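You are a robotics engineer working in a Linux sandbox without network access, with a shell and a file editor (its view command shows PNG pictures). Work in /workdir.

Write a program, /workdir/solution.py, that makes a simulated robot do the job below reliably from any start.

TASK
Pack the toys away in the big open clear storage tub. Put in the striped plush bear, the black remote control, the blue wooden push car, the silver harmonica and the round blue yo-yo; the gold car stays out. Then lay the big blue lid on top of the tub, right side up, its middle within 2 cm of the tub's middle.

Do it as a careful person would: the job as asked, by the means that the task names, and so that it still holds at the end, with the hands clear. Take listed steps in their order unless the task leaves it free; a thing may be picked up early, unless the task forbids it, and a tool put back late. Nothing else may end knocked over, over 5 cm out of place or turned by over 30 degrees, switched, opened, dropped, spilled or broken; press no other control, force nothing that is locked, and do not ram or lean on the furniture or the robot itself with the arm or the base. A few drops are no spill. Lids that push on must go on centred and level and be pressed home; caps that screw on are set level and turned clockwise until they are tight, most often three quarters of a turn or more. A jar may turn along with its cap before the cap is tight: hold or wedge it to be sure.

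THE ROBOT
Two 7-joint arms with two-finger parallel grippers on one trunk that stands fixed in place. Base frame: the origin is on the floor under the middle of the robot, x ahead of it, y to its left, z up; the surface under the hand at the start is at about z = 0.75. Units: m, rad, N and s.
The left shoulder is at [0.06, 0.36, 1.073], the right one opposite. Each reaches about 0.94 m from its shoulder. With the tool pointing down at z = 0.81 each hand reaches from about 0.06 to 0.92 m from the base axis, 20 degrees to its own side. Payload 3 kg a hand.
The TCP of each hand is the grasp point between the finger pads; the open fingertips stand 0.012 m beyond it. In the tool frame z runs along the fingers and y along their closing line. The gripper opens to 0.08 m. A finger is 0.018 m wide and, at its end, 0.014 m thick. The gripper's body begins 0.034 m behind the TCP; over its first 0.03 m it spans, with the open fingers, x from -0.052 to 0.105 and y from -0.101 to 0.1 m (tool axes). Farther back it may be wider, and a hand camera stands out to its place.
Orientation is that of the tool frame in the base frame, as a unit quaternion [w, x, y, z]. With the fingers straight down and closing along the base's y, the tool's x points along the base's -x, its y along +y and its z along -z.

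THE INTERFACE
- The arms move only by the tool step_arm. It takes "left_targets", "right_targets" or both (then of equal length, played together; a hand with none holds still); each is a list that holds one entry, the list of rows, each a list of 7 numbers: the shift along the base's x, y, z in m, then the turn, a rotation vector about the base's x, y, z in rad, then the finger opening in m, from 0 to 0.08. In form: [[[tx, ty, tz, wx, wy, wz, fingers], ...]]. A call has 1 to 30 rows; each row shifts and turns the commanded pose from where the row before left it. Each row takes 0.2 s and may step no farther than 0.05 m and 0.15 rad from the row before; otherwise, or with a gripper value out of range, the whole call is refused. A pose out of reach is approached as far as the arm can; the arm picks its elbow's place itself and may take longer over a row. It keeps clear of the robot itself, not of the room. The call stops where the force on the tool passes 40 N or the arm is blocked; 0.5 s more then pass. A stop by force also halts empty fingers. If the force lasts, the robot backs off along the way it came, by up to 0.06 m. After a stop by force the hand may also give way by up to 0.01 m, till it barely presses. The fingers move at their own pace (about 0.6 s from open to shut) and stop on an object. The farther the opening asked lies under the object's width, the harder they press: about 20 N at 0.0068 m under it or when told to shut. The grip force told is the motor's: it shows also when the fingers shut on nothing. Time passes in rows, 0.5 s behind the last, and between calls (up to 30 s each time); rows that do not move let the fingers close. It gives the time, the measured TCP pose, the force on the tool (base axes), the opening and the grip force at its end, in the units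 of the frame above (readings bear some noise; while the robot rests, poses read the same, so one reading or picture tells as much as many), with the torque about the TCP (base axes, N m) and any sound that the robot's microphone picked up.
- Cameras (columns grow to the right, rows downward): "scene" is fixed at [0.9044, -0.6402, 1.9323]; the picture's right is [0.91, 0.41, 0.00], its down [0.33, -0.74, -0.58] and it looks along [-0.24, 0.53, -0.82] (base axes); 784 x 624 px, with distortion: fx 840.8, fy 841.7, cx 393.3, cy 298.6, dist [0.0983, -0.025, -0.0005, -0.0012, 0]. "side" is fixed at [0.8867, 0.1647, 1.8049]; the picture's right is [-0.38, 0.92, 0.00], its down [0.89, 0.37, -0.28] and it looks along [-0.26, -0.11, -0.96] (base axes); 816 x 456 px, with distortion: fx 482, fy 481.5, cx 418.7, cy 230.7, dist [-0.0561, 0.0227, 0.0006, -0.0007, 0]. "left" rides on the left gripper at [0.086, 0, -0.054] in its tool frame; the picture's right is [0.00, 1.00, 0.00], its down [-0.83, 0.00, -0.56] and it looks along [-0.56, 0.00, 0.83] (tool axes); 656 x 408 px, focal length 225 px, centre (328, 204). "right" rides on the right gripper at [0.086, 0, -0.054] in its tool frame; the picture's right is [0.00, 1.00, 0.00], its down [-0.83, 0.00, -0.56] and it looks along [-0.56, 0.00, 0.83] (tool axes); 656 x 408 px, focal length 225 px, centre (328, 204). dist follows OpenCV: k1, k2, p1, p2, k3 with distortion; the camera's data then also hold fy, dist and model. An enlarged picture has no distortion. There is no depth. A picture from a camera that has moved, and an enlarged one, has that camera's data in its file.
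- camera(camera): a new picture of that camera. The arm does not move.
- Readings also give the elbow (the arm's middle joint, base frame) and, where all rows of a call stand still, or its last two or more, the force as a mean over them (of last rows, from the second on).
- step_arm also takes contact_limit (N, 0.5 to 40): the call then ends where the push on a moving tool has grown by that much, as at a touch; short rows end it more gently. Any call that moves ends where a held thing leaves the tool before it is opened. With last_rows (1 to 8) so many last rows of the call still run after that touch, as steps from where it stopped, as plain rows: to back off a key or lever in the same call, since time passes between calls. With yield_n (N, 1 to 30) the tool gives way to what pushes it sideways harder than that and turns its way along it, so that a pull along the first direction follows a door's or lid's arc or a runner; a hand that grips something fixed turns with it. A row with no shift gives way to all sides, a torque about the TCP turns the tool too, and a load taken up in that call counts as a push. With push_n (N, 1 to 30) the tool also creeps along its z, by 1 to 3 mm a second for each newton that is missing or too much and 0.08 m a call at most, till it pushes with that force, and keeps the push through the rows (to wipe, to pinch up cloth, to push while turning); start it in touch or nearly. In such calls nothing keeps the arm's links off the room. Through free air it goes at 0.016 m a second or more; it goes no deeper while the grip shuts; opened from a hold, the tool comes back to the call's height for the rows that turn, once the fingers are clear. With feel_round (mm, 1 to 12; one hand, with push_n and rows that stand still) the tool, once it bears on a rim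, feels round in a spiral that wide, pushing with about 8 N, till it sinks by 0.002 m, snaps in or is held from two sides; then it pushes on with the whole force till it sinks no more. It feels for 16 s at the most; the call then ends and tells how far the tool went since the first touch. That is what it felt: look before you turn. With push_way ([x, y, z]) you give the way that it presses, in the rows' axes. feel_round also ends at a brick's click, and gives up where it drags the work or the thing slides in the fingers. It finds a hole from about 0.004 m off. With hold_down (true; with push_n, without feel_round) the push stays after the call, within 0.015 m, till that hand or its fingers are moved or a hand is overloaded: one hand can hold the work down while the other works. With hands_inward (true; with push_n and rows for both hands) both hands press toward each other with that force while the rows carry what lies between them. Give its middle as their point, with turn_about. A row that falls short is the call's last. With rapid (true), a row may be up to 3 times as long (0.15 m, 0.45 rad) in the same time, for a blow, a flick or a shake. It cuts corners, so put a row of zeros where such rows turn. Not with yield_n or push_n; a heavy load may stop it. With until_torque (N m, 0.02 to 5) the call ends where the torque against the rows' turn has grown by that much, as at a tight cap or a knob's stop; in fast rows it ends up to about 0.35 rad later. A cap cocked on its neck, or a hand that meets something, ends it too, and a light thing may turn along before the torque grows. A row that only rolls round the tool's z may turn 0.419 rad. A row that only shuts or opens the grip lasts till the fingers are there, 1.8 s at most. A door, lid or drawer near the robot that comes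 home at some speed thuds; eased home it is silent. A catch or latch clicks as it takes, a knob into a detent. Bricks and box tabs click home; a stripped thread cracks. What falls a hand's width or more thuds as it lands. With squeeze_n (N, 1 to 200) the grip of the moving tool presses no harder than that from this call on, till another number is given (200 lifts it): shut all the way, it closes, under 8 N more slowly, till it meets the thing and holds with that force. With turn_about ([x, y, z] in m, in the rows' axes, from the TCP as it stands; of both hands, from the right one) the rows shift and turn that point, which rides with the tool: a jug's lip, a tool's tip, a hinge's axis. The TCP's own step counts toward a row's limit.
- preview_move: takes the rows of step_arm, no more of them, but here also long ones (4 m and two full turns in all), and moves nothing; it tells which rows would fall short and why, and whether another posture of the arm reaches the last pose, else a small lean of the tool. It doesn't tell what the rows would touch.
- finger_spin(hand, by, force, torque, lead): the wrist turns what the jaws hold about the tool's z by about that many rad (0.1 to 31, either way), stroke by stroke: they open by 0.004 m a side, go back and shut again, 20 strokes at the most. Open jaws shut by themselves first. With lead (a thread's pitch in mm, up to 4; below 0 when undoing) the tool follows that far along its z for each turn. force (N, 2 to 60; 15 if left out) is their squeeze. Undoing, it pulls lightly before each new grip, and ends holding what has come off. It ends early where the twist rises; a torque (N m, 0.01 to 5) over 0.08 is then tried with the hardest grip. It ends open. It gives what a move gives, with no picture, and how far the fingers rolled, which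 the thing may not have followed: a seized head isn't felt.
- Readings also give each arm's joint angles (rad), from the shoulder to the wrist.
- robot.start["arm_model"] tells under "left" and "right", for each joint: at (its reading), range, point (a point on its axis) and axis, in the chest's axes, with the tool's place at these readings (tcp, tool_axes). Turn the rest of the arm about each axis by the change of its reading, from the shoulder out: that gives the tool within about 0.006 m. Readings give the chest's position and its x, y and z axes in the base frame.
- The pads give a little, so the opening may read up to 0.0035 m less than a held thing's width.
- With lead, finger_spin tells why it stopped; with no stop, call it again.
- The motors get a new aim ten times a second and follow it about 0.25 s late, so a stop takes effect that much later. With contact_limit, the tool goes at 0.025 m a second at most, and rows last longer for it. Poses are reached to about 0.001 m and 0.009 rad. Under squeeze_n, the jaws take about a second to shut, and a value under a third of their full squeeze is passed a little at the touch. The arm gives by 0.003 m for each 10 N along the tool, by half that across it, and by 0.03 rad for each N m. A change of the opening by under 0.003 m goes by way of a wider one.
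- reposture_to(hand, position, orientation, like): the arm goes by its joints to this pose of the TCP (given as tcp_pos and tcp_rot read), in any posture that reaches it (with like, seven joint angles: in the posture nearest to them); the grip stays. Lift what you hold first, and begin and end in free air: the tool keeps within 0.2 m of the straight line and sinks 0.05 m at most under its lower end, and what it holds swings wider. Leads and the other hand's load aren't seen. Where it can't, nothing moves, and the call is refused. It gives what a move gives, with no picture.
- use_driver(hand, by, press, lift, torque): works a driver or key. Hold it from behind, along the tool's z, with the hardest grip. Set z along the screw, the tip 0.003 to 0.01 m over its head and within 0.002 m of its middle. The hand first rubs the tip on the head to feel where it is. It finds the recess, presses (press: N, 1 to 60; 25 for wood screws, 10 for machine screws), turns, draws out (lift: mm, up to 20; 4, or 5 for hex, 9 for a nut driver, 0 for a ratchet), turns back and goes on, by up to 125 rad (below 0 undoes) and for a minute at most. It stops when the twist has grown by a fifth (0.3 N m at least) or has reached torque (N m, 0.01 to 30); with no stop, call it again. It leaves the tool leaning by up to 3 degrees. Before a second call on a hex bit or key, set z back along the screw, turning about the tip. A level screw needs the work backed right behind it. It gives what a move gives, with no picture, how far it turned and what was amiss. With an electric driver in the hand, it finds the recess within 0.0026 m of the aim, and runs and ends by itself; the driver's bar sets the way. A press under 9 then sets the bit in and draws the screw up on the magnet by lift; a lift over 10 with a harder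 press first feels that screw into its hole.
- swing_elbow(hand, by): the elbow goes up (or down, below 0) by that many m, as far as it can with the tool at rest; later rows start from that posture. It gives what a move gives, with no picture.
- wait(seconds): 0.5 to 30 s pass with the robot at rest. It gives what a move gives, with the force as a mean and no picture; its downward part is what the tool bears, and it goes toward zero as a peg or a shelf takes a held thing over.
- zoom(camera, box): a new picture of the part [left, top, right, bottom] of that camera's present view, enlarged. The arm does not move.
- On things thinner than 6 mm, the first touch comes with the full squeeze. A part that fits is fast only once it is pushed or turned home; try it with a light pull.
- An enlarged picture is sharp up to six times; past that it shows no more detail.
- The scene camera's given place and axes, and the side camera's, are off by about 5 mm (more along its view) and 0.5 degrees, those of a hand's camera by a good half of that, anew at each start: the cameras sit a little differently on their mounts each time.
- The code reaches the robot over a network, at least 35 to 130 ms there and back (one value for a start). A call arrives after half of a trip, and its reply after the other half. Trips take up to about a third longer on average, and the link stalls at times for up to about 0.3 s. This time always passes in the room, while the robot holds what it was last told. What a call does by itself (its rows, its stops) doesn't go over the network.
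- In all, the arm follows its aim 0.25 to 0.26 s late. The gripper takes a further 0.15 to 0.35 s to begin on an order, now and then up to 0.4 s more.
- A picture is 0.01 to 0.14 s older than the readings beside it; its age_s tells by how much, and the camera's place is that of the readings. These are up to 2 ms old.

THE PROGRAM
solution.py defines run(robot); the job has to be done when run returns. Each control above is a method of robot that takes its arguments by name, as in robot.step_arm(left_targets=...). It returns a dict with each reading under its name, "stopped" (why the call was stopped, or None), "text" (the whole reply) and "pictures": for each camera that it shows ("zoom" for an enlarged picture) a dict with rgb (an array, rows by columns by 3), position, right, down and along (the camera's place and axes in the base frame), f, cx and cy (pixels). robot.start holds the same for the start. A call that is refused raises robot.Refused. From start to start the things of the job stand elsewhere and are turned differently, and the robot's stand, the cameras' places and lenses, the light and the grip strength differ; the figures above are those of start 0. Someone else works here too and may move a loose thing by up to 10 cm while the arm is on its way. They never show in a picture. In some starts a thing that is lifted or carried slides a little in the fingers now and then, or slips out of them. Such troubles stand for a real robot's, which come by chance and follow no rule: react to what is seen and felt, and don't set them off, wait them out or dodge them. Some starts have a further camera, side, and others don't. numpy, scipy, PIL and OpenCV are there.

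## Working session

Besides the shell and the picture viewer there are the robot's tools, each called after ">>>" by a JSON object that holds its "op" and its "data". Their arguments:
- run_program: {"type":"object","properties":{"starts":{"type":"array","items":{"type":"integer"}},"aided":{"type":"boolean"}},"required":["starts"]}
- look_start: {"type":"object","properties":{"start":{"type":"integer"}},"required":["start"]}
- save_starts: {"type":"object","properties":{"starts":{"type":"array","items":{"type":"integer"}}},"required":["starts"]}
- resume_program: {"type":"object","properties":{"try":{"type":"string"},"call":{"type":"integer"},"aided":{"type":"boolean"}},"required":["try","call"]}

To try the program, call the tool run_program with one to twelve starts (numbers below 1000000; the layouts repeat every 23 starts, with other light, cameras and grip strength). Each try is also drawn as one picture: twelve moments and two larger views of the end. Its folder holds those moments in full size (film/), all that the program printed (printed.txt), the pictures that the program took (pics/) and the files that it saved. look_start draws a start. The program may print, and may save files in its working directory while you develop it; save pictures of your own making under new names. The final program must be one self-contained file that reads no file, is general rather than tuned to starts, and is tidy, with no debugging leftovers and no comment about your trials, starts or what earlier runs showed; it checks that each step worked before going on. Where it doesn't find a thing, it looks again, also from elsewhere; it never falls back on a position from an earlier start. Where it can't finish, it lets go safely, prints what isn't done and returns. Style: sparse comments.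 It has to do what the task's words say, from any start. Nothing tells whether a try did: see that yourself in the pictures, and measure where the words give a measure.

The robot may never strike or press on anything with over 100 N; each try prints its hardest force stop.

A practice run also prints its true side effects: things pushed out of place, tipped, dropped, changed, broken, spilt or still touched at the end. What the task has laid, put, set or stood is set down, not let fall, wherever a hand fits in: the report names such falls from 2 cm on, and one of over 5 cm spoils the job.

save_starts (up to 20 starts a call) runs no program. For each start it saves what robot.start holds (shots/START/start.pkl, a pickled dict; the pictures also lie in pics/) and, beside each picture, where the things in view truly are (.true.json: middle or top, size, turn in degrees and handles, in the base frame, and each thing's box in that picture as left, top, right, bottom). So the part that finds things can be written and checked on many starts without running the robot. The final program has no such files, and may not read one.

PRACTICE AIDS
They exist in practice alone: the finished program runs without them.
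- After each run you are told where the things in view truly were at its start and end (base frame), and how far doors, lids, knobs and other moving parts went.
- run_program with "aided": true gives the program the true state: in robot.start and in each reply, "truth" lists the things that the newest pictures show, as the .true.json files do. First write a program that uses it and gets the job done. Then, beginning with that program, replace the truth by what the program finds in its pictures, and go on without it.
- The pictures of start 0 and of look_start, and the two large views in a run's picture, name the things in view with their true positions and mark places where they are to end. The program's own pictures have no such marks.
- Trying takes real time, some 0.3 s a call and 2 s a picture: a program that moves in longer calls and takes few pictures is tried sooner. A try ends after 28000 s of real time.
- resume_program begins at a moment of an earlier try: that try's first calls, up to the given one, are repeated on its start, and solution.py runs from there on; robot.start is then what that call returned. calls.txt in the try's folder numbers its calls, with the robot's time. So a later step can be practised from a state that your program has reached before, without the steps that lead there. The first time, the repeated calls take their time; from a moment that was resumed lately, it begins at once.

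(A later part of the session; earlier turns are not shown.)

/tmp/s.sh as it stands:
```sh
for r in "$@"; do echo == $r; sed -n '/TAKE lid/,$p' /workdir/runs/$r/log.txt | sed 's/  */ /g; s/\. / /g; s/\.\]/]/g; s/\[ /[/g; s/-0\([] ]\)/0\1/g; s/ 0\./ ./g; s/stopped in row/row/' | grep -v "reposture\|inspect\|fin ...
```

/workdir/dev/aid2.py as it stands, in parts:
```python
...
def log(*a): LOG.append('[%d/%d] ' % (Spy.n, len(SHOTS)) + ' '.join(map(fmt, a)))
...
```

>>> {"op": "run_program", "data": {"starts": [154,269,122,247,75,78,87,88,22,4,106,113], "aided": true}}

```text
start 154: the program ran to its end; ended at 692 s after 308 calls; force stops 0; side effects: none; picture: runs/034_start154/film.png
truly, at the start (base frame, m): striped plush bear middle [0.587, -0.162, 0.78]; clear storage tub middle [0.556, 0.192, 0.804], turned 172.0 degrees; blue wooden push car middle [0.773, 0.149, 0.785], turned 87.0 degrees; black remote control middle [0.756, -0.26, 0.765], turned -6.0 degrees; yo-yo middle [0.896, 0.031, 0.768], turned 78.0 degrees; harmonica middle [0.768, -0.097, 0.76], turned 129.0 degrees; blue tub lid middle [0.37, -0.23, 0.757], turned -90.0 degrees
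truly, at the end (base frame, m): striped plush bear middle [0.499, 0.212, 0.784]; clear storage tub middle [0.552, 0.202, 0.804], turned 172.0 degrees; blue wooden push car middle [0.609, 0.193, 0.789], turned 81.0 degrees; black remote control middle [0.565, 0.227, 0.769], turned 86.0 degrees; yo-yo middle [0.53, 0.133, 0.772], turned -37.0 degrees; harmonica middle [0.565, 0.236, 0.795], turned 82.0 degrees; blue tub lid middle [0.552, 0.202, 0.857], turned -100.0 degrees; sponge middle [0.55, 0.595, 0.766]; plastic cup middle [0.675, 0.62, 0.8], turned -90.0 degrees; battery middle [0.56, 0.455, 0.761], turned -3.0 degrees; surface spray bottle trigger middle [0.844, 0.62, 0.93], turned to -0.0 degrees (shut 0.0, open 20.0); battery middle [0.56, 0.42, 0.761], turned 0.0 degrees; rear axle middle [0.663, -0.471, 0.765], turned to -0.0 degrees (shut 0.0, open 360.0); white battery tray middle [0.56, 0.42, 0.757], turned -90.0 degrees; right car door middle [0.721, -0.504, 0.779], turned to 0.0 degrees (shut 0.0, open 60.0); small steel screwdriver middle [0.69, -0.575, 0.754], turned -149.0 degrees
truly, parts that move: rear axle turns from 0 (shut) to 360 (open) degrees: -0 at the start, -0 to -0 on the way, -0 at the end; left car door turns from 0 (shut) to 60 (open) degrees: 0 at the start, 0 to 0 on the way, 0 at the end; front push car wheels turns from 0 (shut) to 360 (open) degrees: 0 at the start, -6.5 to 0.4 on the way, -4.5 at the end; kitchen scale tare button slides from 0 (shut) to 2 (open) mm: -0 at the start, -0 to -0 on the way, -0 at the end; orange forward key slides from 0 (shut) to 2 (open) mm: -0 at the start, -0 to -0 on the way, -0 at the end; black reverse key slides from 0 (shut) to 2 (open) mm: -0 at the start, -0 to -0 on the way, -0 at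 the end; rear push car wheels turns from 0 (shut) to 360 (open) degrees: 0 at the start, -13.5 to 0.1 on the way, -11.7 at the end; clear pencil case lid turns from 0 (shut) to 110 (open) degrees: 134.7 at the start, 134.7 to 134.7 on the way, 134.7 at the end

start 269: the program ran to its end; ended at 1068 s after 496 calls; force stops 1, the hardest at 40 N; side effects: none; picture: runs/034_start269/film.png
truly, at the start (base frame, m): striped plush bear middle [0.588, -0.162, 0.78]; clear storage tub middle [0.556, 0.192, 0.804], turned 172.0 degrees; blue wooden push car middle [0.773, 0.149, 0.785], turned 87.0 degrees; black remote control middle [0.756, -0.259, 0.765], turned -6.0 degrees; yo-yo middle [0.896, 0.031, 0.768], turned 78.0 degrees; harmonica middle [0.768, -0.097, 0.76], turned 129.0 degrees; blue tub lid middle [0.37, -0.23, 0.757], turned -90.0 degrees; battery middle [0.56, 0.385, 0.761], turned 3.0 degrees; battery middle [0.56, 0.42, 0.761], turned 0.0 degrees; front push car wheels middle [0.775, 0.187, 0.766], turned to 0.0 degrees (shut 0.0, open 360.0); kitchen scale tare button middle [0.729, 0.42, 0.769], slid to -0.0 (shut 0.0, open 0.002); white battery tray middle [0.56, 0.42, 0.757], turned -90.0 degrees; battery middle [0.56, 0.455, 0.761], turned -3.0 degrees; rear push car wheels middle [0.771, 0.111, 0.766], turned to 0.0 degrees (shut 0.0, open 360.0); kitchen scale middle [0.815, 0.475, 0.759], turned -90.0 degrees; surface spray bottle trigger middle [0.844, 0.62, 0.93], turned to -0.0 degrees (shut 0.0, open 20.0)
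truly, at the end (base frame, m): striped plush bear middle [0.483, 0.211, 0.784]; clear storage tub middle [0.549, 0.2, 0.804], turned 173.0 degrees; blue wooden push car middle [0.598, 0.189, 0.789], turned -94.0 degrees; black remote control middle [0.547, 0.176, 0.769], turned 82.0 degrees; yo-yo middle [0.558, 0.269, 0.772], turned 179.0 degrees; harmonica middle [0.55, 0.159, 0.795], turned 83.0 degrees; blue tub lid middle [0.549, 0.2, 0.857], turned -97.0 degrees; sponge middle [0.55, 0.595, 0.766]; plastic cup middle [0.675, 0.62, 0.8], turned -90.0 degrees; battery middle [0.56, 0.455, 0.761], turned -3.0 degrees; battery middle [0.56, 0.42, 0.761], turned 0.0 degrees; rear axle middle [0.663, -0.471, 0.765], turned to -0.0 degrees (shut 0.0, open 360.0); right car door middle [0.721, -0.503, 0.779], turned to 0.0 degrees (shut 0.0, open 60.0); white battery tray middle [0.56, 0.42, 0.757], turned -90.0 degrees; small steel screwdriver middle [0.691, -0.575, 0.754], turned -149.0 degrees; gold toy car middle [0.715, -0.47, 0.781], turned -89.0 degrees
truly, parts that move: front push car wheels turns from 0 (shut) to 360 (open) degrees: 0 at the start, -3.9 to 2.7 on the way, -3.4 at the end; kitchen scale tare button slides from 0 (shut) to 2 (open) mm: -0 at the start, -0 to -0 on the way, -0 at the end; rear push car wheels turns from 0 (shut) to 360 (open) degrees: 0 at the start, 0 to 5.7 on the way, 2.2 at the end; surface spray bottle trigger turns from 0 (shut) to 20 (open) degrees: -0 at the start, -0 to -0 on the way, -0 at the end; rear axle turns from 0 (shut) to 360 (open) degrees: -0 at the start, -0 to -0 on the way, -0 at the end; left car door turns from 0 (shut) to 60 (open) degrees: 0 at the start, 0 to 0 on the way, 0 at the end; orange forward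 key slides from 0 (shut) to 2 (open) mm: -0 at the start, -0 to -0 on the way, -0 at the end; black reverse key slides from 0 (shut) to 2 (open) mm: -0 at the start, -0 to -0 on the way, -0 at the end

start 122: the program ran to its end; ended at 440 s after 189 calls; force stops 0; side effects: none; picture: runs/034_start122/film.png
truly, at the start (base frame, m): striped plush bear middle [0.641, -0.214, 0.78]; clear storage tub middle [0.57, 0.151, 0.804], turned 86.0 degrees; blue wooden push car middle [0.742, 0.348, 0.785], turned -33.0 degrees; black remote control middle [0.771, -0.181, 0.765], turned -108.0 degrees; yo-yo middle [0.884, 0.127, 0.768], turned 110.0 degrees; harmonica middle [0.884, 0.028, 0.76], turned 141.0 degrees; blue tub lid middle [0.401, -0.14, 0.757], turned -90.0 degrees; battery middle [0.56, 0.435, 0.761], turned 3.0 degrees; rear push car wheels middle [0.71, 0.369, 0.766], turned to 0.0 degrees (shut 0.0, open 360.0); black reverse key middle [0.758, -0.175, 0.766], slid to -0.0 (shut 0.0, open 0.002); battery middle [0.56, 0.47, 0.761], turned 0.0 degrees; left car door middle [0.751, -0.348, 0.779], turned to 0.0 degrees (shut 0.0, open 60.0); white battery tray middle [0.56, 0.47, 0.757], turned -90.0 degrees; orange forward key middle [0.766, -0.145, 0.767], slid to -0.0 (shut 0.0, open 0.002); rear axle middle [0.694, -0.382, 0.765], turned to -0.0 degrees (shut 0.0, open 360.0); front push car wheels middle [0.774, 0.327, 0.766], turned to 0.0 degrees (shut 0.0, open 360.0)
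truly, at the end (base frame, m): striped plush bear middle [0.567, 0.106, 0.784]; clear storage tub middle [0.574, 0.157, 0.804], turned 86.0 degrees; blue wooden push car middle [0.578, 0.215, 0.789], turned 179.0 degrees; black remote control middle [0.607, 0.158, 0.769], turned 179.0 degrees; yo-yo middle [0.527, 0.207, 0.809], turned 105.0 degrees; harmonica middle [0.618, 0.162, 0.795], turned -3.0 degrees; blue tub lid middle [0.574, 0.157, 0.857], turned -93.0 degrees; sponge middle [0.55, 0.645, 0.766]; plastic cup middle [0.675, 0.67, 0.8], turned -90.0 degrees; battery middle [0.56, 0.505, 0.761], turned -3.0 degrees; battery middle [0.56, 0.47, 0.761], turned 0.0 degrees; white battery tray middle [0.56, 0.47, 0.757], turned -90.0 degrees; battery middle [0.56, 0.435, 0.761], turned 3.0 degrees; surface spray bottle trigger middle [0.844, 0.67, 0.93], turned to -0.0 degrees (shut 0.0, open 20.0); kitchen scale tare button middle [0.729, 0.47, 0.769], slid to -0.0 (shut 0.0, open 0.002); small steel screwdriver middle [0.721, -0.485, 0.754], turned -149.0 degrees
truly, parts that move: rear push car wheels turns from 0 (shut) to 360 (open) degrees: 0 at the start, -12.1 to 10 on the way, 10 at the end; black reverse key slides from 0 (shut) to 2 (open) mm: -0 at the start, -0 to -0 on the way, -0 at the end; left car door turns from 0 (shut) to 60 (open) degrees: 0 at the start, 0 to 0 on the way, 0 at the end; orange forward key slides from 0 (shut) to 2 (open) mm: -0 at the start, -0 to -0 on the way, -0 at the end; rear axle turns from 0 (shut) to 360 (open) degrees: -0 at the start, -0 to -0 on the way, -0 at the end; front push car wheels turns from 0 (shut) to 360 (open) degrees: 0 at the start, -9.2 to 51.3 on the way, 51.3 at the end; right car door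 turns from 0 (shut) to 60 (open) degrees: 0 at the start, 0 to 0 on the way, 0 at the end; left front wheel turns from 0 (shut) to 360 (open) degrees: 0 at the start, 0 to 0 on the way, 0 at the end

start 247: the program ran to its end; ended at 593 s after 263 calls; force stops 0; side effects: yo-yo was let fall 4 cm into its place; picture: runs/034_start247/film.png
truly, at the start (base frame, m): striped plush bear middle [0.604, -0.209, 0.78]; clear storage tub middle [0.49, 0.078, 0.804], turned -90.0 degrees; blue wooden push car middle [0.719, 0.204, 0.785], turned -30.0 degrees; black remote control middle [0.759, -0.182, 0.765], turned -62.0 degrees; yo-yo middle [0.88, 0.12, 0.768], turned -3.0 degrees; harmonica middle [0.881, -0.022, 0.76], turned 166.0 degrees; blue tub lid middle [0.37, -0.242, 0.757], turned -90.0 degrees; rear push car wheels middle [0.686, 0.223, 0.766], turned to 0.0 degrees (shut 0.0, open 360.0); battery middle [0.56, 0.285, 0.761], turned 3.0 degrees; battery middle [0.56, 0.32, 0.761], turned 0.0 degrees; white battery tray middle [0.56, 0.32, 0.757], turned -90.0 degrees; front push car wheels middle [0.752, 0.185, 0.766], turned to 0.0 degrees (shut 0.0, open 360.0); battery middle [0.56, 0.355, 0.761], turned -3.0 degrees; kitchen scale tare button middle [0.729, 0.32, 0.769], slid to -0.0 (shut 0.0, open 0.002)
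truly, at the end (base frame, m): striped plush bear middle [0.483, 0.025, 0.787]; clear storage tub middle [0.486, 0.08, 0.804], turned -92.0 degrees; blue wooden push car middle [0.487, 0.139, 0.789], turned 1.0 degrees; black remote control middle [0.52, 0.083, 0.769], turned 178.0 degrees; yo-yo middle [0.417, 0.083, 0.781], turned -90.0 degrees; harmonica middle [0.523, 0.083, 0.795], turned 179.0 degrees; blue tub lid middle [0.486, 0.081, 0.857], turned -90.0 degrees; sponge middle [0.55, 0.495, 0.766]; plastic cup middle [0.675, 0.52, 0.8], turned -90.0 degrees; surface spray bottle trigger middle [0.844, 0.52, 0.93], turned to -0.0 degrees (shut 0.0, open 20.0); rear axle middle [0.663, -0.484, 0.765], turned to -0.0 degrees (shut 0.0, open 360.0); right car door middle [0.721, -0.516, 0.779], turned to 0.0 degrees (shut 0.0, open 60.0); small steel screwdriver middle [0.691, -0.587, 0.754], turned -149.0 degrees; gold toy car middle [0.715, -0.483, 0.781], turned -89.0 degrees; left car door middle [0.72, -0.449, 0.779], turned to 0.0 degrees (shut 0.0, open 60.0); microfibre cloth middle [0.501, 0.809, 0.743], its own corners [[0.346, 0.968, 0.744], [0.343, 0.665, 0.744], [0.647, 0.657, 0.743], [0.649, 0.959, 0.746]], 100% lying open
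truly, parts that move: rear push car wheels turns from 0 (shut) to 360 (open) degrees: 0 at the start, -33.5 to 0 on the way, -25.4 at the end; front push car wheels turns from 0 (shut) to 360 (open) degrees: 0 at the start, -38.5 to 0 on the way, -29.3 at the end; kitchen scale tare button slides from 0 (shut) to 2 (open) mm: -0 at the start, -0 to -0 on the way, -0 at the end; rear axle turns from 0 (shut) to 360 (open) degrees: -0 at the start, -0 to -0 on the way, -0 at the end; orange forward key slides from 0 (shut) to 2 (open) mm: -0 at the start, -0 to -0 on the way, -0 at the end; black reverse key slides from 0 (shut) to 2 (open) mm: -0 at the start, -0 to -0 on the way, -0 at the end; surface spray bottle trigger turns from 0 (shut) to 20 (open) degrees: -0 at the start, -0 to -0 on the way, -0 at the end; left car door turns from 0 (shut) to 60 (open) degrees: 0 at the start, 0 to 0 on the way, 0 at the end

start 75: the program ran to its end; ended at 596 s after 263 calls; force stops 0; side effects: none; picture: runs/034_start75/film.png
truly, at the start (base frame, m): striped plush bear middle [0.601, -0.128, 0.78]; clear storage tub middle [0.47, 0.224, 0.804], turned -83.0 degrees; blue wooden push car middle [0.718, 0.311, 0.785], turned 81.0 degrees; black remote control middle [0.74, -0.226, 0.765], turned 79.0 degrees; yo-yo middle [0.867, 0.026, 0.768], turned -90.0 degrees; harmonica middle [0.713, 0.006, 0.76], turned 92.0 degrees; blue tub lid middle [0.337, -0.14, 0.757], turned -90.0 degrees; left car door middle [0.687, -0.348, 0.779], turned to 0.0 degrees (shut 0.0, open 60.0); rear axle middle [0.63, -0.382, 0.765], turned to -0.0 degrees (shut 0.0, open 360.0); gold toy car middle [0.682, -0.381, 0.781], turned -89.0 degrees; right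 car door middle [0.688, -0.415, 0.779], turned to 0.0 degrees (shut 0.0, open 60.0); left front wheel middle [0.734, -0.344, 0.765], turned to 0.0 degrees (shut 0.0, open 360.0); small steel screwdriver middle [0.657, -0.485, 0.754], turned -149.0 degrees
truly, at the end (base frame, m): striped plush bear middle [0.402, 0.216, 0.785]; clear storage tub middle [0.471, 0.225, 0.804], turned -83.0 degrees; blue wooden push car middle [0.529, 0.224, 0.789], turned -83.0 degrees; black remote control middle [0.479, 0.202, 0.769], turned 94.0 degrees; yo-yo middle [0.462, 0.294, 0.772], turned 147.0 degrees; harmonica middle [0.481, 0.189, 0.795], turned 97.0 degrees; blue tub lid middle [0.471, 0.224, 0.857], turned -82.0 degrees; sponge middle [0.55, 0.645, 0.766]; plastic cup middle [0.675, 0.67, 0.8], turned -90.0 degrees; battery middle [0.56, 0.505, 0.761], turned -3.0 degrees; battery middle [0.56, 0.47, 0.761], turned 0.0 degrees; white battery tray middle [0.56, 0.47, 0.757], turned -90.0 degrees; battery middle [0.56, 0.435, 0.761], turned 3.0 degrees; surface spray bottle trigger middle [0.844, 0.67, 0.93], turned to -0.0 degrees (shut 0.0, open 20.0); small steel screwdriver middle [0.657, -0.485, 0.754], turned -149.0 degrees; right car door middle [0.688, -0.415, 0.779], turned to 0.0 degrees (shut 0.0, open 60.0)
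truly, parts that move: left car door turns from 0 (shut) to 60 (open) degrees: 0 at the start, 0 to 0 on the way, 0 at the end; rear axle turns from 0 (shut) to 360 (open) degrees: -0 at the start, -0 to -0 on the way, -0 at the end; right car door turns from 0 (shut) to 60 (open) degrees: 0 at the start, 0 to 0 on the way, 0 at the end; left front wheel turns from 0 (shut) to 360 (open) degrees: 0 at the start, 0 to 0 on the way, 0 at the end; rear push car wheels turns from 0 (shut) to 360 (open) degrees: 0 at the start, -12.4 to 0 on the way, -9.9 at the end; front push car wheels turns from 0 (shut) to 360 (open) degrees: 0 at the start, -5.5 to 0 on the way, -2.8 at the end; clear pencil case lid turns from 0 (shut) to 110 (open) degrees: 134.7 at the start, 134.7 to 134.7 on the way, 134.7 at the end; kitchen scale tare button slides from 0 (shut) to 2 (open) mm: -0 at the start, -0 to -0 on the way, -0 at the end

start 78: the program ran to its end; ended at 409 s after 169 calls; force stops 1, the hardest at 40 N; side effects: none; picture: runs/034_start78/film.png
truly, at the start (base frame, m): striped plush bear middle [0.675, -0.039, 0.78]; clear storage tub middle [0.453, 0.13, 0.804], turned -90.0 degrees; blue wooden push car middle [0.676, 0.138, 0.785], turned 18.0 degrees; black remote control middle [0.651, -0.29, 0.765], turned -177.0 degrees; yo-yo middle [0.791, 0.268, 0.768], turned -146.0 degrees; harmonica middle [0.835, 0.084, 0.76], turned -133.0 degrees; blue tub lid middle [0.333, -0.19, 0.757], turned -90.0 degrees; orange forward key middle [0.683, -0.272, 0.767], slid to -0.0 (shut 0.0, open 0.002); battery middle [0.56, 0.385, 0.761], turned 3.0 degrees; battery middle [0.56, 0.42, 0.761], turned 0.0 degrees; left car door middle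 [0.684, -0.398, 0.779], turned to 0.0 degrees (shut 0.0, open 60.0); white battery tray middle [0.56, 0.42, 0.757], turned -90.0 degrees; battery middle [0.56, 0.455, 0.761], turned -3.0 degrees; kitchen scale tare button middle [0.729, 0.42, 0.769], slid to -0.0 (shut 0.0, open 0.002); left front wheel middle [0.731, -0.394, 0.765], turned to 0.0 degrees (shut 0.0, open 360.0); gold toy car middle [0.679, -0.431, 0.781], turned -89.0 degrees
truly, at the end (base frame, m): striped plush bear middle [0.405, 0.13, 0.784]; clear storage tub middle [0.462, 0.129, 0.804], turned -90.0 degrees; blue wooden push car middle [0.517, 0.115, 0.789], turned -89.0 degrees; black remote control middle [0.464, 0.1, 0.769], turned -94.0 degrees; yo-yo middle [0.462, 0.192, 0.772], turned 111.0 degrees; harmonica middle [0.46, 0.081, 0.795], turned 91.0 degrees; blue tub lid middle [0.462, 0.128, 0.857], turned -91.0 degrees; sponge middle [0.55, 0.595, 0.766]; plastic cup middle [0.675, 0.62, 0.8], turned -90.0 degrees; battery middle [0.56, 0.455, 0.761], turned -3.0 degrees; small steel screwdriver middle [0.654, -0.535, 0.754], turned -149.0 degrees; battery middle [0.56, 0.42, 0.761], turned 0.0 degrees; right car door middle [0.685, -0.465, 0.779], turned to 0.0 degrees (shut 0.0, open 60.0); rear axle middle [0.627, -0.432, 0.765], turned to -0.0 degrees (shut 0.0, open 360.0); white battery tray middle [0.56, 0.42, 0.757], turned -90.0 degrees; gold toy car middle [0.679, -0.431, 0.781], turned -89.0 degrees
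truly, parts that move: orange forward key slides from 0 (shut) to 2 (open) mm: -0 at the start, -0 to -0 on the way, -0 at the end; left car door turns from 0 (shut) to 60 (open) degrees: 0 at the start, 0 to 0 on the way, 0 at the end; kitchen scale tare button slides from 0 (shut) to 2 (open) mm: -0 at the start, -0 to -0 on the way, -0 at the end; left front wheel turns from 0 (shut) to 360 (open) degrees: 0 at the start, 0 to 0 on the way, 0 at the end; rear push car wheels turns from 0 (shut) to 360 (open) degrees: -0 at the start, -7.1 to 0.1 on the way, -6.1 at the end; rear axle turns from 0 (shut) to 360 (open) degrees: -0 at the start, -0 to -0 on the way, -0 at the end; front push car wheels turns from 0 (shut) to 360 (open) degrees: -0 at the start, -0.4 to 7.4 on the way, 7.4 at the end; black reverse key slides from 0 (shut) to 2 (open) mm: -0 at the start, -0 to -0 on the way, -0 at the end

start 87: the program ran to its end; ended at 748 s after 341 calls; force stops 0; side effects: none; picture: runs/034_start87/film.png
truly, at the start (base frame, m): striped plush bear middle [0.646, -0.153, 0.78]; clear storage tub middle [0.471, 0.121, 0.804], turned 60.0 degrees; blue wooden push car middle [0.899, 0.225, 0.785], turned -146.0 degrees; black remote control middle [0.771, -0.352, 0.765], turned 5.0 degrees; yo-yo middle [0.701, 0.213, 0.768], turned -158.0 degrees; harmonica middle [0.876, 0.047, 0.76], turned -172.0 degrees; blue tub lid middle [0.401, -0.19, 0.757], turned -90.0 degrees; battery middle [0.56, 0.385, 0.761], turned 3.0 degrees; battery middle [0.56, 0.42, 0.761], turned 0.0 degrees; white battery tray middle [0.56, 0.42, 0.757], turned -90.0 degrees; battery middle [0.56, 0.455, 0.761], turned -3.0 degrees; kitchen scale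 tare button middle [0.729, 0.42, 0.769], slid to -0.0 (shut 0.0, open 0.002); sponge middle [0.55, 0.595, 0.766]; kitchen scale middle [0.815, 0.475, 0.759], turned -90.0 degrees; plastic cup middle [0.675, 0.62, 0.8], turned -90.0 degrees; surface spray bottle trigger middle [0.844, 0.62, 0.93], turned to -0.0 degrees (shut 0.0, open 20.0)
truly, at the end (base frame, m): striped plush bear middle [0.409, 0.149, 0.786]; clear storage tub middle [0.47, 0.12, 0.804], turned 60.0 degrees; blue wooden push car middle [0.513, 0.081, 0.789], turned -120.0 degrees; black remote control middle [0.46, 0.095, 0.769], turned 61.0 degrees; yo-yo middle [0.504, 0.183, 0.772], turned -149.0 degrees; harmonica middle [0.453, 0.087, 0.795], turned 60.0 degrees; blue tub lid middle [0.47, 0.12, 0.857], turned -119.0 degrees; sponge middle [0.55, 0.595, 0.766]; plastic cup middle [0.675, 0.62, 0.8], turned -90.0 degrees; battery middle [0.56, 0.455, 0.761], turned -3.0 degrees; surface spray bottle trigger middle [0.844, 0.62, 0.93], turned to -0.0 degrees (shut 0.0, open 20.0); battery middle [0.56, 0.42, 0.761], turned 0.0 degrees; white battery tray middle [0.56, 0.42, 0.757], turned -90.0 degrees; battery middle [0.56, 0.385, 0.761], turned 3.0 degrees; rear axle middle [0.695, -0.432, 0.765], turned to -0.0 degrees (shut 0.0, open 360.0); small steel screwdriver middle [0.722, -0.535, 0.754], turned -149.0 degrees
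truly, parts that move: kitchen scale tare button slides from 0 (shut) to 2 (open) mm: -0 at the start, -0 to -0 on the way, -0 at the end; surface spray bottle trigger turns from 0 (shut) to 20 (open) degrees: -0 at the start, -0 to -0 on the way, -0 at the end; rear axle turns from 0 (shut) to 360 (open) degrees: -0 at the start, -0 to -0 on the way, -0 at the end; orange forward key slides from 0 (shut) to 2 (open) mm: -0 at the start, -0 to -0 on the way, -0 at the end; left car door turns from 0 (shut) to 60 (open) degrees: 0 at the start, 0 to 0 on the way, 0 at the end; black reverse key slides from 0 (shut) to 2 (open) mm: -0 at the start, -0 to -0 on the way, -0 at the end; front push car wheels turns from 0 (shut) to 360 (open) degrees: 0 at the start, -4 to 4.4 on the way, 1.7 at the end; clear pencil case lid turns from 0 (shut) to 110 (open) degrees: 134.7 at the start, 134.7 to 134.7 on the way, 134.7 at the end

start 88: the program ran to its end; ended at 391 s after 163 calls; force stops 0; side effects: none; picture: runs/034_start88/film.png
truly, at the start (base frame, m): striped plush bear middle [0.609, -0.276, 0.78]; clear storage tub middle [0.454, 0.13, 0.804], turned -90.0 degrees; blue wooden push car middle [0.626, 0.071, 0.785], turned -108.0 degrees; black remote control middle [0.743, -0.233, 0.765], turned -60.0 degrees; yo-yo middle [0.855, -0.012, 0.768], turned 80.0 degrees; harmonica middle [0.622, -0.091, 0.76], turned 54.0 degrees; blue tub lid middle [0.334, -0.19, 0.757], turned -90.0 degrees; rear push car wheels middle [0.638, 0.107, 0.766], turned to 0.0 degrees (shut 0.0, open 360.0); front push car wheels middle [0.614, 0.035, 0.766], turned to 0.0 degrees (shut 0.0, open 360.0); battery middle [0.56, 0.385, 0.761], turned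 3.0 degrees; battery middle [0.56, 0.42, 0.761], turned 0.0 degrees; white battery tray middle [0.56, 0.42, 0.757], turned -90.0 degrees; battery middle [0.56, 0.455, 0.761], turned -3.0 degrees; kitchen scale tare button middle [0.729, 0.42, 0.769], slid to -0.0 (shut 0.0, open 0.002); orange forward key middle [0.712, -0.213, 0.767], slid to -0.0 (shut 0.0, open 0.002); left car door middle [0.685, -0.398, 0.779], turned to 0.0 degrees (shut 0.0, open 60.0)
truly, at the end (base frame, m): striped plush bear middle [0.466, 0.064, 0.785]; clear storage tub middle [0.456, 0.131, 0.804], turned -90.0 degrees; blue wooden push car middle [0.446, 0.182, 0.789], turned -179.0 degrees; black remote control middle [0.422, 0.136, 0.769], turned 1.0 degrees; yo-yo middle [0.516, 0.13, 0.772], turned 96.0 degrees; harmonica middle [0.418, 0.131, 0.795], turned 0.0 degrees; blue tub lid middle [0.456, 0.131, 0.857], turned -92.0 degrees; sponge middle [0.55, 0.595, 0.766]; plastic cup middle [0.675, 0.62, 0.8], turned -90.0 degrees; battery middle [0.56, 0.455, 0.761], turned -3.0 degrees; surface spray bottle trigger middle [0.844, 0.62, 0.93], turned to -0.0 degrees (shut 0.0, open 20.0); small steel screwdriver middle [0.655, -0.535, 0.754], turned -149.0 degrees; battery middle [0.56, 0.42, 0.761], turned 0.0 degrees; right car door middle [0.686, -0.465, 0.779], turned to 0.0 degrees (shut 0.0, open 60.0); rear axle middle [0.628, -0.432, 0.765], turned to -0.0 degrees (shut 0.0, open 360.0); white battery tray middle [0.56, 0.42, 0.757], turned -90.0 degrees
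truly, parts that move: rear push car wheels turns from 0 (shut) to 360 (open) degrees: 0 at the start, -0.9 to 12.3 on the way, 12.3 at the end; front push car wheels turns from 0 (shut) to 360 (open) degrees: 0 at the start, -8 to 15.5 on the way, 15.5 at the end; kitchen scale tare button slides from 0 (shut) to 2 (open) mm: -0 at the start, -0 to -0 on the way, -0 at the end; orange forward key slides from 0 (shut) to 2 (open) mm: -0 at the start, -0 to -0 on the way, -0 at the end; left car door turns from 0 (shut) to 60 (open) degrees: 0 at the start, 0 to 0 on the way, 0 at the end; rear axle turns from 0 (shut) to 360 (open) degrees: -0 at the start, -0 to -0 on the way, -0 at the end; black reverse key slides from 0 (shut) to 2 (open) mm: -0 at the start, -0 to -0 on the way, -0 at the end; left front wheel turns from 0 (shut) to 360 (open) degrees: 0 at the start, 0 to 0 on the way, 0 at the end

start 22: the program ran to its end; ended at 501 s after 225 calls; force stops 1, the hardest at 40 N; side effects: blue tub lid was let fall 4 cm into its place; picture: runs/034_start22/film.png
truly, at the start (base frame, m): striped plush bear middle [0.543, -0.238, 0.78]; clear storage tub middle [0.482, 0.014, 0.804], turned -86.0 degrees; blue wooden push car middle [0.639, 0.301, 0.785], turned 84.0 degrees; black remote control middle [0.703, -0.382, 0.765], turned -25.0 degrees; yo-yo middle [0.918, -0.113, 0.768], turned 62.0 degrees; harmonica middle [0.772, -0.024, 0.76], turned -100.0 degrees; blue tub lid middle [0.317, -0.29, 0.757], turned -90.0 degrees; rear push car wheels middle [0.635, 0.263, 0.766], turned to 0.0 degrees (shut 0.0, open 360.0); battery middle [0.56, 0.285, 0.761], turned 3.0 degrees; battery middle [0.56, 0.32, 0.761], turned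 0.0 degrees; white battery tray middle [0.56, 0.32, 0.757], turned -90.0 degrees; front push car wheels middle [0.643, 0.339, 0.766], turned to 0.0 degrees (shut 0.0, open 360.0); battery middle [0.56, 0.355, 0.761], turned -3.0 degrees; orange forward key middle [0.667, -0.383, 0.767], slid to -0.0 (shut 0.0, open 0.002); kitchen scale tare button middle [0.729, 0.32, 0.769], slid to -0.0 (shut 0.0, open 0.002); black reverse key middle [0.696, -0.394, 0.766], slid to -0.0 (shut 0.0, open 0.002)
truly, at the end (base frame, m): striped plush bear middle [0.481, 0.082, 0.785]; clear storage tub middle [0.482, 0.014, 0.804], turned -86.0 degrees; blue wooden push car middle [0.497, -0.038, 0.789], turned 9.0 degrees; black remote control middle [0.515, 0.015, 0.769], turned -179.0 degrees; yo-yo middle [0.408, 0.027, 0.779], turned 36.0 degrees; harmonica middle [0.522, 0.017, 0.795], turned -176.0 degrees; blue tub lid middle [0.313, -0.292, 0.757], turned -91.0 degrees; sponge middle [0.55, 0.495, 0.766]; plastic cup middle [0.675, 0.52, 0.8], turned -90.0 degrees; rear axle middle [0.61, -0.532, 0.765], turned to -0.0 degrees (shut 0.0, open 360.0); right car door middle [0.668, -0.564, 0.779], turned to 0.0 degrees (shut 0.0, open 60.0); gold toy car middle [0.662, -0.531, 0.781], turned -89.0 degrees; left car door middle [0.667, -0.497, 0.779], turned to 0.0 degrees (shut 0.0, open 60.0); small steel screwdriver middle [0.638, -0.635, 0.754], turned -149.0 degrees; surface spray bottle trigger middle [0.844, 0.52, 0.93], turned to -0.0 degrees (shut 0.0, open 20.0); right front wheel middle [0.716, -0.567, 0.765], turned to 0.0 degrees (shut 0.0, open 360.0)
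truly, parts that move: rear push car wheels turns from 0 (shut) to 360 (open) degrees: 0 at the start, -9.8 to 4.5 on the way, 4.5 at the end; front push car wheels turns from 0 (shut) to 360 (open) degrees: 0 at the start, -9 to 0 on the way, -4.5 at the end; orange forward key slides from 0 (shut) to 2 (open) mm: -0 at the start, -0 to -0 on the way, -0 at the end; kitchen scale tare button slides from 0 (shut) to 2 (open) mm: -0 at the start, -0 to -0 on the way, -0 at the end; black reverse key slides from 0 (shut) to 2 (open) mm: -0 at the start, -0 to -0 on the way, -0 at the end; surface spray bottle trigger turns from 0 (shut) to 20 (open) degrees: -0 at the start, -0 to -0 on the way, -0 at the end; left car door turns from 0 (shut) to 60 (open) degrees: 0 at the start, 0 to 0 on the way, 0 at the end; rear axle turns from 0 (shut) to 360 (open) degrees: -0 at the start, -0 to -0 on the way, -0 at the end
Stopped, because stopped in row 1 (left hand): the arm was blocked (arm near the other arm); the commanded pose is now the measured one. Not in place: lid

start 4: the program ran to its end; ended at 548 s after 238 calls; force stops 0; side effects: none; picture: runs/034_start4/film.png
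truly, at the start (base frame, m): striped plush bear middle [0.641, -0.208, 0.78]; clear storage tub middle [0.473, 0.134, 0.804], turned 76.0 degrees; blue wooden push car middle [0.737, 0.199, 0.785], turned 168.0 degrees; black remote control middle [0.858, -0.032, 0.765], turned -159.0 degrees; yo-yo middle [0.713, 0.036, 0.768], turned 165.0 degrees; harmonica middle [0.854, 0.082, 0.76], turned 149.0 degrees; blue tub lid middle [0.404, -0.19, 0.757], turned -90.0 degrees; battery middle [0.56, 0.385, 0.761], turned 3.0 degrees
truly, at the end (base frame, m): striped plush bear middle [0.424, 0.148, 0.784]; clear storage tub middle [0.481, 0.135, 0.804], turned 75.0 degrees; blue wooden push car middle [0.537, 0.127, 0.789], turned 73.0 degrees; black remote control middle [0.497, 0.166, 0.769], turned -106.0 degrees; yo-yo middle [0.465, 0.062, 0.777], turned -153.0 degrees; harmonica middle [0.496, 0.166, 0.795], turned -100.0 degrees; blue tub lid middle [0.481, 0.135, 0.857], turned -106.0 degrees; sponge middle [0.55, 0.595, 0.766]; plastic cup middle [0.675, 0.62, 0.8], turned -90.0 degrees; battery middle [0.56, 0.455, 0.761], turned -3.0 degrees; battery middle [0.56, 0.42, 0.761], turned 0.0 degrees; white battery tray middle [0.56, 0.42, 0.757], turned -90.0 degrees; battery middle [0.56, 0.385, 0.761], turned 3.0 degrees; rear axle middle [0.697, -0.432, 0.765], turned to -0.0 degrees (shut 0.0, open 360.0); small steel screwdriver middle [0.724, -0.535, 0.754], turned -149.0 degrees; right car door middle [0.755, -0.465, 0.779], turned to 0.0 degrees (shut 0.0, open 60.0)
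truly, parts that move: front push car wheels turns from 0 (shut) to 360 (open) degrees: 0 at the start, -6.6 to 1.8 on the way, -3.8 at the end; rear axle turns from 0 (shut) to 360 (open) degrees: -0 at the start, -0 to -0 on the way, -0 at the end; rear push car wheels turns from 0 (shut) to 360 (open) degrees: 0 at the start, -2.6 to 5.4 on the way, -0.1 at the end; kitchen scale tare button slides from 0 (shut) to 2 (open) mm: -0 at the start, -0 to -0 on the way, -0 at the end; left car door turns from 0 (shut) to 60 (open) degrees: 0 at the start, 0 to 0 on the way, 0 at the end; clear pencil case lid turns from 0 (shut) to 110 (open) degrees: 134.7 at the start, 134.7 to 134.7 on the way, 134.7 at the end; left front wheel turns from 0 (shut) to 360 (open) degrees: 0 at the start, 0 to 0 on the way, 0 at the end; black reverse key slides from 0 (shut) to 2 (open) mm: -0 at the start, -0 to -0 on the way, -0 at the end

start 106: the program ran to its end; ended at 357 s after 152 calls; force stops 0; side effects: none; picture: runs/034_start106/film.png
truly, at the start (base frame, m): striped plush bear middle [0.609, -0.271, 0.78]; clear storage tub middle [0.49, 0.182, 0.804], turned 24.0 degrees; blue wooden push car middle [0.719, 0.067, 0.785], turned 54.0 degrees; black remote control middle [0.686, -0.078, 0.765], turned 46.0 degrees; yo-yo middle [0.825, 0.265, 0.768], turned -167.0 degrees; harmonica middle [0.569, -0.079, 0.76], turned -139.0 degrees; blue tub lid middle [0.37, -0.175, 0.757], turned -90.0 degrees; left car door middle [0.72, -0.382, 0.779], turned to 0.0 degrees (shut 0.0, open 60.0); orange forward key middle [0.675, -0.113, 0.767], slid to -0.0 (shut 0.0, open 0.002); rear axle middle [0.663, -0.416, 0.765], turned to -0.0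 degrees (shut 0.0, open 360.0); gold toy car middle [0.715, -0.415, 0.781], turned -89.0 degrees; black reverse key middle [0.695, -0.089, 0.766], slid to -0.0 (shut 0.0, open 0.002); right car door middle [0.721, -0.449, 0.779], turned to 0.0 degrees (shut 0.0, open 60.0); left front wheel middle [0.767, -0.378, 0.765], turned to 0.0 degrees (shut 0.0, open 360.0)
truly, at the end (base frame, m): striped plush bear middle [0.432, 0.158, 0.784]; clear storage tub middle [0.493, 0.183, 0.804], turned 24.0 degrees; blue wooden push car middle [0.55, 0.198, 0.789], turned -69.0 degrees; black remote control middle [0.505, 0.153, 0.769], turned 113.0 degrees; yo-yo middle [0.452, 0.24, 0.772], turned 56.0 degrees; harmonica middle [0.507, 0.154, 0.795], turned -66.0 degrees; blue tub lid middle [0.493, 0.183, 0.857], turned -66.0 degrees; sponge middle [0.55, 0.645, 0.766]; plastic cup middle [0.675, 0.67, 0.8], turned -90.0 degrees; battery middle [0.56, 0.505, 0.761], turned -3.0 degrees; battery middle [0.56, 0.47, 0.761], turned 0.0 degrees; white battery tray middle [0.56, 0.47, 0.757], turned -90.0 degrees; battery middle [0.56, 0.435, 0.761], turned 3.0 degrees; surface spray bottle trigger middle [0.844, 0.67, 0.93], turned to -0.0 degrees (shut 0.0, open 20.0); small steel screwdriver middle [0.691, -0.52, 0.754], turned -149.0 degrees; rear axle middle [0.663, -0.416, 0.765], turned to -0.0 degrees (shut 0.0, open 360.0)
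truly, parts that move: left car door turns from 0 (shut) to 60 (open) degrees: 0 at the start, 0 to 0 on the way, 0 at the end; orange forward key slides from 0 (shut) to 2 (open) mm: -0 at the start, -0 to -0 on the way, -0 at the end; rear axle turns from 0 (shut) to 360 (open) degrees: -0 at the start, -0 to -0 on the way, -0 at the end; black reverse key slides from 0 (shut) to 2 (open) mm: -0 at the start, -0 to -0 on the way, -0 at the end; right car door turns from 0 (shut) to 60 (open) degrees: 0 at the start, 0 to 0 on the way, 0 at the end; left front wheel turns from 0 (shut) to 360 (open) degrees: 0 at the start, 0 to 0 on the way, 0 at the end; front push car wheels turns from 0 (shut) to 360 (open) degrees: 0 at the start, -3.5 to 0 on the way, -1.1 at the end; rear push car wheels turns from 0 (shut) to 360 (open) degrees: 0 at the start, -13.3 to 0 on the way, -10.4 at the end

start 113: the program ran to its end; ended at 459 s after 196 calls; force stops 0; side effects: none; picture: runs/034_start113/film.png
truly, at the start (base frame, m): striped plush bear middle [0.607, -0.201, 0.78]; clear storage tub middle [0.543, 0.144, 0.804], turned 106.0 degrees; blue wooden push car middle [0.769, 0.291, 0.785], turned -79.0 degrees; black remote control middle [0.761, -0.229, 0.765], turned -77.0 degrees; yo-yo middle [0.873, -0.006, 0.768], turned 128.0 degrees; harmonica middle [0.57, -0.076, 0.76], turned 167.0 degrees; blue tub lid middle [0.37, -0.228, 0.757], turned -90.0 degrees; battery middle [0.56, 0.385, 0.761], turned 3.0 degrees; black reverse key middle [0.747, -0.23, 0.766], slid to -0.0 (shut 0.0, open 0.002); orange forward key middle [0.738, -0.201, 0.767], slid to -0.0 (shut 0.0, open 0.002); left car door middle [0.72, -0.436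, 0.779], turned to 0.0 degrees (shut 0.0, open 60.0); front push car wheels middle [0.776, 0.254, 0.766], turned to -0.0 degrees (shut 0.0, open 360.0); battery middle [0.56, 0.42, 0.761], turned 0.0 degrees
truly, at the end (base frame, m): striped plush bear middle [0.528, 0.202, 0.785]; clear storage tub middle [0.547, 0.136, 0.804], turned 106.0 degrees; blue wooden push car middle [0.573, 0.085, 0.789], turned 24.0 degrees; black remote control middle [0.575, 0.144, 0.769], turned -162.0 degrees; yo-yo middle [0.489, 0.119, 0.772], turned 29.0 degrees; harmonica middle [0.578, 0.143, 0.795], turned 16.0 degrees; blue tub lid middle [0.547, 0.136, 0.857], turned -74.0 degrees; sponge middle [0.55, 0.595, 0.766]; plastic cup middle [0.675, 0.62, 0.8], turned -90.0 degrees; battery middle [0.56, 0.455, 0.761], turned -3.0 degrees; rear axle middle [0.663, -0.47, 0.765], turned to -0.0 degrees (shut 0.0, open 360.0); battery middle [0.56, 0.42, 0.761], turned 0.0 degrees; right car door middle [0.721, -0.503, 0.779], turned to 0.0 degrees (shut 0.0, open 60.0); white battery tray middle [0.56, 0.42, 0.757], turned -90.0 degrees; small steel screwdriver middle [0.69, -0.574, 0.754], turned -149.0 degrees; gold toy car middle [0.715, -0.469, 0.781], turned -89.0 degrees
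truly, parts that move: black reverse key slides from 0 (shut) to 2 (open) mm: -0 at the start, -0 to -0 on the way, -0 at the end; orange forward key slides from 0 (shut) to 2 (open) mm: -0 at the start, -0 to -0 on the way, -0 at the end; left car door turns from 0 (shut) to 60 (open) degrees: 0 at the start, 0 to 0 on the way, 0 at the end; front push car wheels turns from 0 (shut) to 360 (open) degrees: -0 at the start, -2.5 to 21.4 on the way, 10.9 at the end; rear axle turns from 0 (shut) to 360 (open) degrees: -0 at the start, -0 to -0 on the way, -0 at the end; rear push car wheels turns from 0 (shut) to 360 (open) degrees: -0 at the start, -2.7 to 25.2 on the way, 13.9 at the end; clear pencil case lid turns from 0 (shut) to 110 (open) degrees: 134.7 at the start, 134.7 to 134.7 on the way, 134.7 at the end; kitchen scale tare button slides from 0 (shut) to 2 (open) mm: -0 at the start, -0 to -0 on the way, -0 at the end
```

```bash
cd /workdir; for s in 154 269 122 247 75 78 87 88 4 106 113; do bash /tmp/s.sh 034_start$s | grep "==\|TAKE\|HALT\|feel left" | sed 's/ grip (.*//; s/; the commanded.*//' | tr '\n' ' '; echo; done;  bash /tmp/s.sh 034_start22 | sed 's/; the commanded.*//' | head -36
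```

```text
== 034_start154 [162/45] TAKE lid left cost .471 [177/49] HALT row 13 (right hand): the held thing left the tool [181/49] feel left .008 [202/53] TAKE lid left cost .694 [217/57] HALT row 24 (right hand): the held thing left the tool [222/57] feel left .011 [237/61] TAKE lid left cost 1.127 [252/65] HALT row 20 (left hand): the held thing left the tool [257/65] feel left .005 [280/69] TAKE lid left cost 1.190 [295/73] feel left .005 
== 034_start269 [179/52] TAKE lid left cost .423 [196/56] HALT row 10 (right hand): the held thing left the tool [199/56] feel left .004 [220/60] TAKE lid left cost .487 [235/64] HALT row 8 (left hand): the held thing left the tool [238/64] feel left .005 [259/68] TAKE lid left cost .712 [274/72] HALT row 26 (right hand): the held thing left the tool [294/76] TAKE lid left cost .030 [309/80] HALT row 9 (right hand): the held thing left the tool [312/80] feel left .005 [333/84] TAKE lid left cost .250 [348/88] HALT row 13 (right hand): the held thing left the tool [352/88] feel left .005 [367/92] TAKE lid left cost 1.054 [382/96] HALT row 6 (left hand): the held thing left the tool [385/96] feel left .005 [406/100] TAKE lid left cost 1.296 [419/104] HALT row 15 (left hand): the held thing left the tool [423/104] feel left .005 [442/108] TAKE lid left cost 1.247 [455/112] HALT row 12 (left hand): the held thing left the tool [470/116] TAKE lid left cost 1.237 [485/120] feel left .004 
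== 034_start122 [161/45] TAKE lid left cost -0.250 [178/49] feel left .006 
== 034_start247 [195/57] TAKE lid left cost .252 [211/61] HALT row 5 (left hand): the held thing left the tool [216/61] feel left .006 [230/65] TAKE lid left cost .324 [246/69] HALT row 10 (left hand): the held thing left the tool [248/69] HALT row 1 (left hand): the held thing left the tool [250/69] feel left .105 
== 034_start75 [160/45] TAKE lid left cost 1.198 [175/49] HALT row 7 (left hand): the held thing left the tool [178/49] feel left .006 [199/53] TAKE lid left cost 1.267 [212/57] HALT row 11 (right hand): the held thing left the tool [216/57] feel left .007 [231/61] TAKE lid left cost 1.846 [248/65] feel left .008 
== 034_start78 [139/39] TAKE lid left cost .884 [158/43] feel left .006 
== 034_start87 [212/59] TAKE lid left cost 2.402 [227/63] HALT row 30 (left hand): the held thing left the tool [232/63] feel left .006 [246/67] TAKE lid left cost 8.502 [253/69] HALT row 8 (left hand): the held thing left the tool [275/73] TAKE lid left cost 2.394 [290/77] HALT row 21 (right hand): the held thing left the tool [311/81] TAKE lid right cost 7.848 [329/86] feel left .004 
== 034_start88 [133/40] TAKE lid left cost .878 [152/44] feel left .004 
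== 034_start4 [157/45] TAKE lid left cost 1.314 [174/49] HALT row 9 (right hand): the held thing left the tool [177/49] feel left .007 [200/53] TAKE harmonica left cost .000 [202/54] HALT the harmonica is not where it was [210/58] TAKE lid left cost 1.406 [227/62] feel left .005 
== 034_start106 [126/39] TAKE lid left cost 1.241 [143/43] feel left .005 
== 034_start113 [170/46] TAKE lid left cost .853 [187/50] feel left .005 
== 034_start22
[160/45] TAKE lid left cost 5.515 grip (0.000 .000 .000) lean [0 0]
[166/47] recheck lid e[-1 0 0] y1 t0/0 s0.92 drift .002
[170/49] recheck lid e[-1 0 0] y-4 t0/0 s0.85 drift .013
[171/49] .002 l: w .014 z .7721 off [0 0 0] F [1 0 0] j3 .456 r: w .0142 z .7716 off [0 0 0] F [-2 1 0] j3 -0.054 row 1 (right hand): the force
[171/49] width .014
[172/49] .000 l: w .0132 z .7721 off [0 0 0] F [0 1 0] j3 .456 r: w .0137 z .7716 off [0 0 0] F [-1 -1 1] j3 -0.052 
[174/49] .001 l: w .0132 z .8907 off [0 1 -1] F [-1 2 0] j3 .513 r: w .0136 z .8889 off [0 1 0] F [1 -2 0] j3 .103 
[175/49] .015 l: w .0132 z .8831 off [0 0 0] F [1 0 -1] j3 .511 r: w .0136 z .8806 off [0 0 0] F [-1 -1 1] j3 .105 row 6 (right hand): the force
[175/49] feel left .015
[175/49] HALT the tub is not where it was
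[178/49] .003 l: w .0129 z .8304 off [0 -3 -1] F [-1 2 1] j3 .559 r: w .0133 z .8295 off [0 0 -1] F [1 -3 -1] j3 -0.138 
[180/49] .043 l: w .0129 z .8147 off [0 0 0] F [-1 2 0] j3 .538 r: w .0133 z .8137 off [0 0 0] F [1 -2 1] j3 -0.119 row 7 (right hand): the force
[180/49] feel left .043
[181/49] t 457 blue tub lid moved [-0.003 -0.001 -0.041] tilt 0
[184/49] HALT row 12 (left hand): the arm was blocked (arm near the other arm)
[185/49] HALT row 3 (left hand): the arm was blocked (arm near the other arm)
[186/49] HALT row 2 (left hand): the arm was blocked (arm near the other arm)
[187/49] HALT row 2 (left hand): the arm was blocked (arm near the other arm)
[188/49] HALT row 1 (left hand): the arm was blocked (arm near the other arm)
[189/49] HALT row 2 (left hand): the arm was blocked (arm near the other arm)
[190/49] HALT row 2 (left hand): the arm was blocked (arm near the other arm)
[191/49] HALT row 1 (left hand): the arm was blocked (arm near the other arm)
[192/49] HALT row 1 (left hand): the arm was blocked (arm near the other arm)
[193/49] HALT row 1 (left hand): the arm was blocked (arm near the other arm)
[194/49] HALT row 2 (left hand): the arm was blocked (arm near the other arm)
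[195/49] HALT row 1 (left hand): the arm was blocked (arm near the other arm)
[196/49] HALT row 1 (left hand): the arm was blocked (arm near the other arm)
[197/49] HALT row 1 (left hand): the arm was blocked (arm near the other arm)
[198/49] HALT row 1 (left hand): the arm was blocked (arm near the other arm)
[199/49] HALT row 1 (left hand): the arm was blocked (arm near the other arm)
[200/49] HALT row 1 (left hand): the arm was blocked (arm near the other arm)
[201/49] HALT row 1 (left hand): the arm was blocked (arm near the other arm)
[202/49] HALT row 1 (left hand): the arm was blocked (arm near the other arm)
[203/49] HALT row 1 (left hand): the arm was blocked (arm near the other arm)
[204/49] HALT row 1 (left hand): the arm was blocked (arm near the other arm)
```

```bash
cd /workdir; head -c 600 runs/023_start247/calls.txt; echo; ls runs/023_start247; python - <<'P'
import glob,re,pickle
rows=[]
for f in sorted(glob.glob('runs/01[2368]*/log.txt')+glob.glob('runs/020*/log.txt')):
    L=[re.sub(' +',' ',l.strip()) for l in open(f)]
    S=pickle.load(open(f[:-7]+'shots.pkl','rb'))
    toy=sum('left the tool' in l and 'STOP' in l for l in L[:next((i for i,l in enumerate(L) if 'TAKE lid' in l),len(L))])
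    cur=None
    for l in L:
        if 'TAKE' in l: cur=dict(side=l.split()[3],run=f[5:-8],toy=toy,lost=0) if 'TAKE lid' in l else None
        if cur and ' width' in l:
            k=int(re.match(r'\[\d+/(\d+)',l)[1])-1; cur['z']=S[k]['last'][cur['side']+'_tcp_pos'][2]; cur['w']=l.split()[-1]; rows.append(cur)
        if cur and 'left the tool' in l: cur['lost']=1
        if cur and 'held lid' in l and 'w2' not in cur:
            k=int(re.match(r'\[\d+/(\d+)',l)[1])-1; cur['w2']=S[k]['last'][cur['side']+'_width']
for r in sorted(rows,key=lambda r:r['z']): print(r['z'],r['w'],r.get('w2'),r['side'][0],r['run'][9:],'T'*r['toy'],'LOST'*r['lost'])
P
```

```text
1 2.6 s step_arm
2 2.6 s camera
3 2.7 s camera
4 6.9 s step_arm
5 7.0 s camera
6 7.0 s camera
7 10.6 s step_arm
8 10.7 s camera
9 10.8 s camera
10 13.8 s step_arm
11 13.8 s camera
12 13.9 s camera
13 17.1 s step_arm
14 21.1 s step_arm
15 21.1 s camera
16 23.5 s step_arm
17 23.6 s camera
18 27.7 s step_arm
19 32.9 s step_arm
20 33.0 s camera
21 35.3 s step_arm
22 35.4 s camera
23 52.0 s step_arm
24 56.7 s step_arm
25 56.8 s camera
26 59.2 s step_arm
27 59.2 s camera
28 65.1 s step_arm
29 65.2 s camera
30 66.2 s step_arm
31 71.0 s step_arm
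32 71.1 s camera
33 72.9 s step_arm
34 79.5 s step_arm
3
calls.txt
film
film.png
pics
printed.txt
solution.py
0.7662 0.016 0.0156 r 47  
0.7662 0.016 0.0154 l 49  
0.7662 0.016 0.0152 r 105  
0.7662 0.016 None r 116 TT LOST
0.7662 0.016 0.0146 l 116 TT 
0.7662 0.016 None l 122 TT LOST
0.7663 0.016 0.0151 l 22 T 
0.7663 0.016 0.0151 r 122 TT 
0.7663 0.015 None l 154 TTTT LOST
0.7665 0.016 0.0151 l 53  
0.7667 0.016 0.0152 l 71  
0.7667 0.015 0.0145 r 77 TT 
0.7667 0.016 0.0152 r 87 TT 
0.7667 0.016 0.0149 r 109  
0.7668 0.016 0.0152 l 12  
0.7669 0.016 0.0151 l 0  
0.7669 0.016 0.0151 l 85  
0.767 0.016 0.0151 l 99  
0.767 0.016 0.0154 l 131 T 
0.7671 0.015 0.0149 l 109  
0.7673 0.015 0.0151 r 74  
0.7673 0.015 0.0143 r 80  
0.7674 0.015 0.0147 r 84  
0.7674 0.015 0.0144 r 107  
0.7676 0.015 0.0148 r 78 TT 
0.7676 0.015 None l 131 T LOST
0.7678 0.015 0.0147 l 45  
0.7678 0.015 None l 106  LOST
0.7678 0.015 0.0111 l 137 TT 
0.768 0.015 0.0143 l 75 T 
0.768 0.015 0.0148 r 88 T 
0.7681 0.016 0.0148 r 73  
0.7681 0.015 0.0145 r 84  
0.7685 0.015 0.0143 l 79  
0.7685 0.015 None l 106  LOST
0.7685 0.015 None l 109  LOST
0.7686 0.015 0.0119 r 112  
0.769 0.015 0.011 r 87  
0.7693 0.014 None l 75 T LOST
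0.7693 0.014 0.0115 l 106  
0.7698 0.014 0.0113 l 62  
0.8644 0.015 0.0122 l 113  
0.8656 0.015 0.0148 l 80  
0.8663 0.015 0.0155 l 80  
0.8673 0.016 0.0148 l 132  
0.8728 0.011 0.0107 r 80  
0.8782 0.013 0.0113 l 71  
0.8784 0.013 0.0111 l 78 TT 
```

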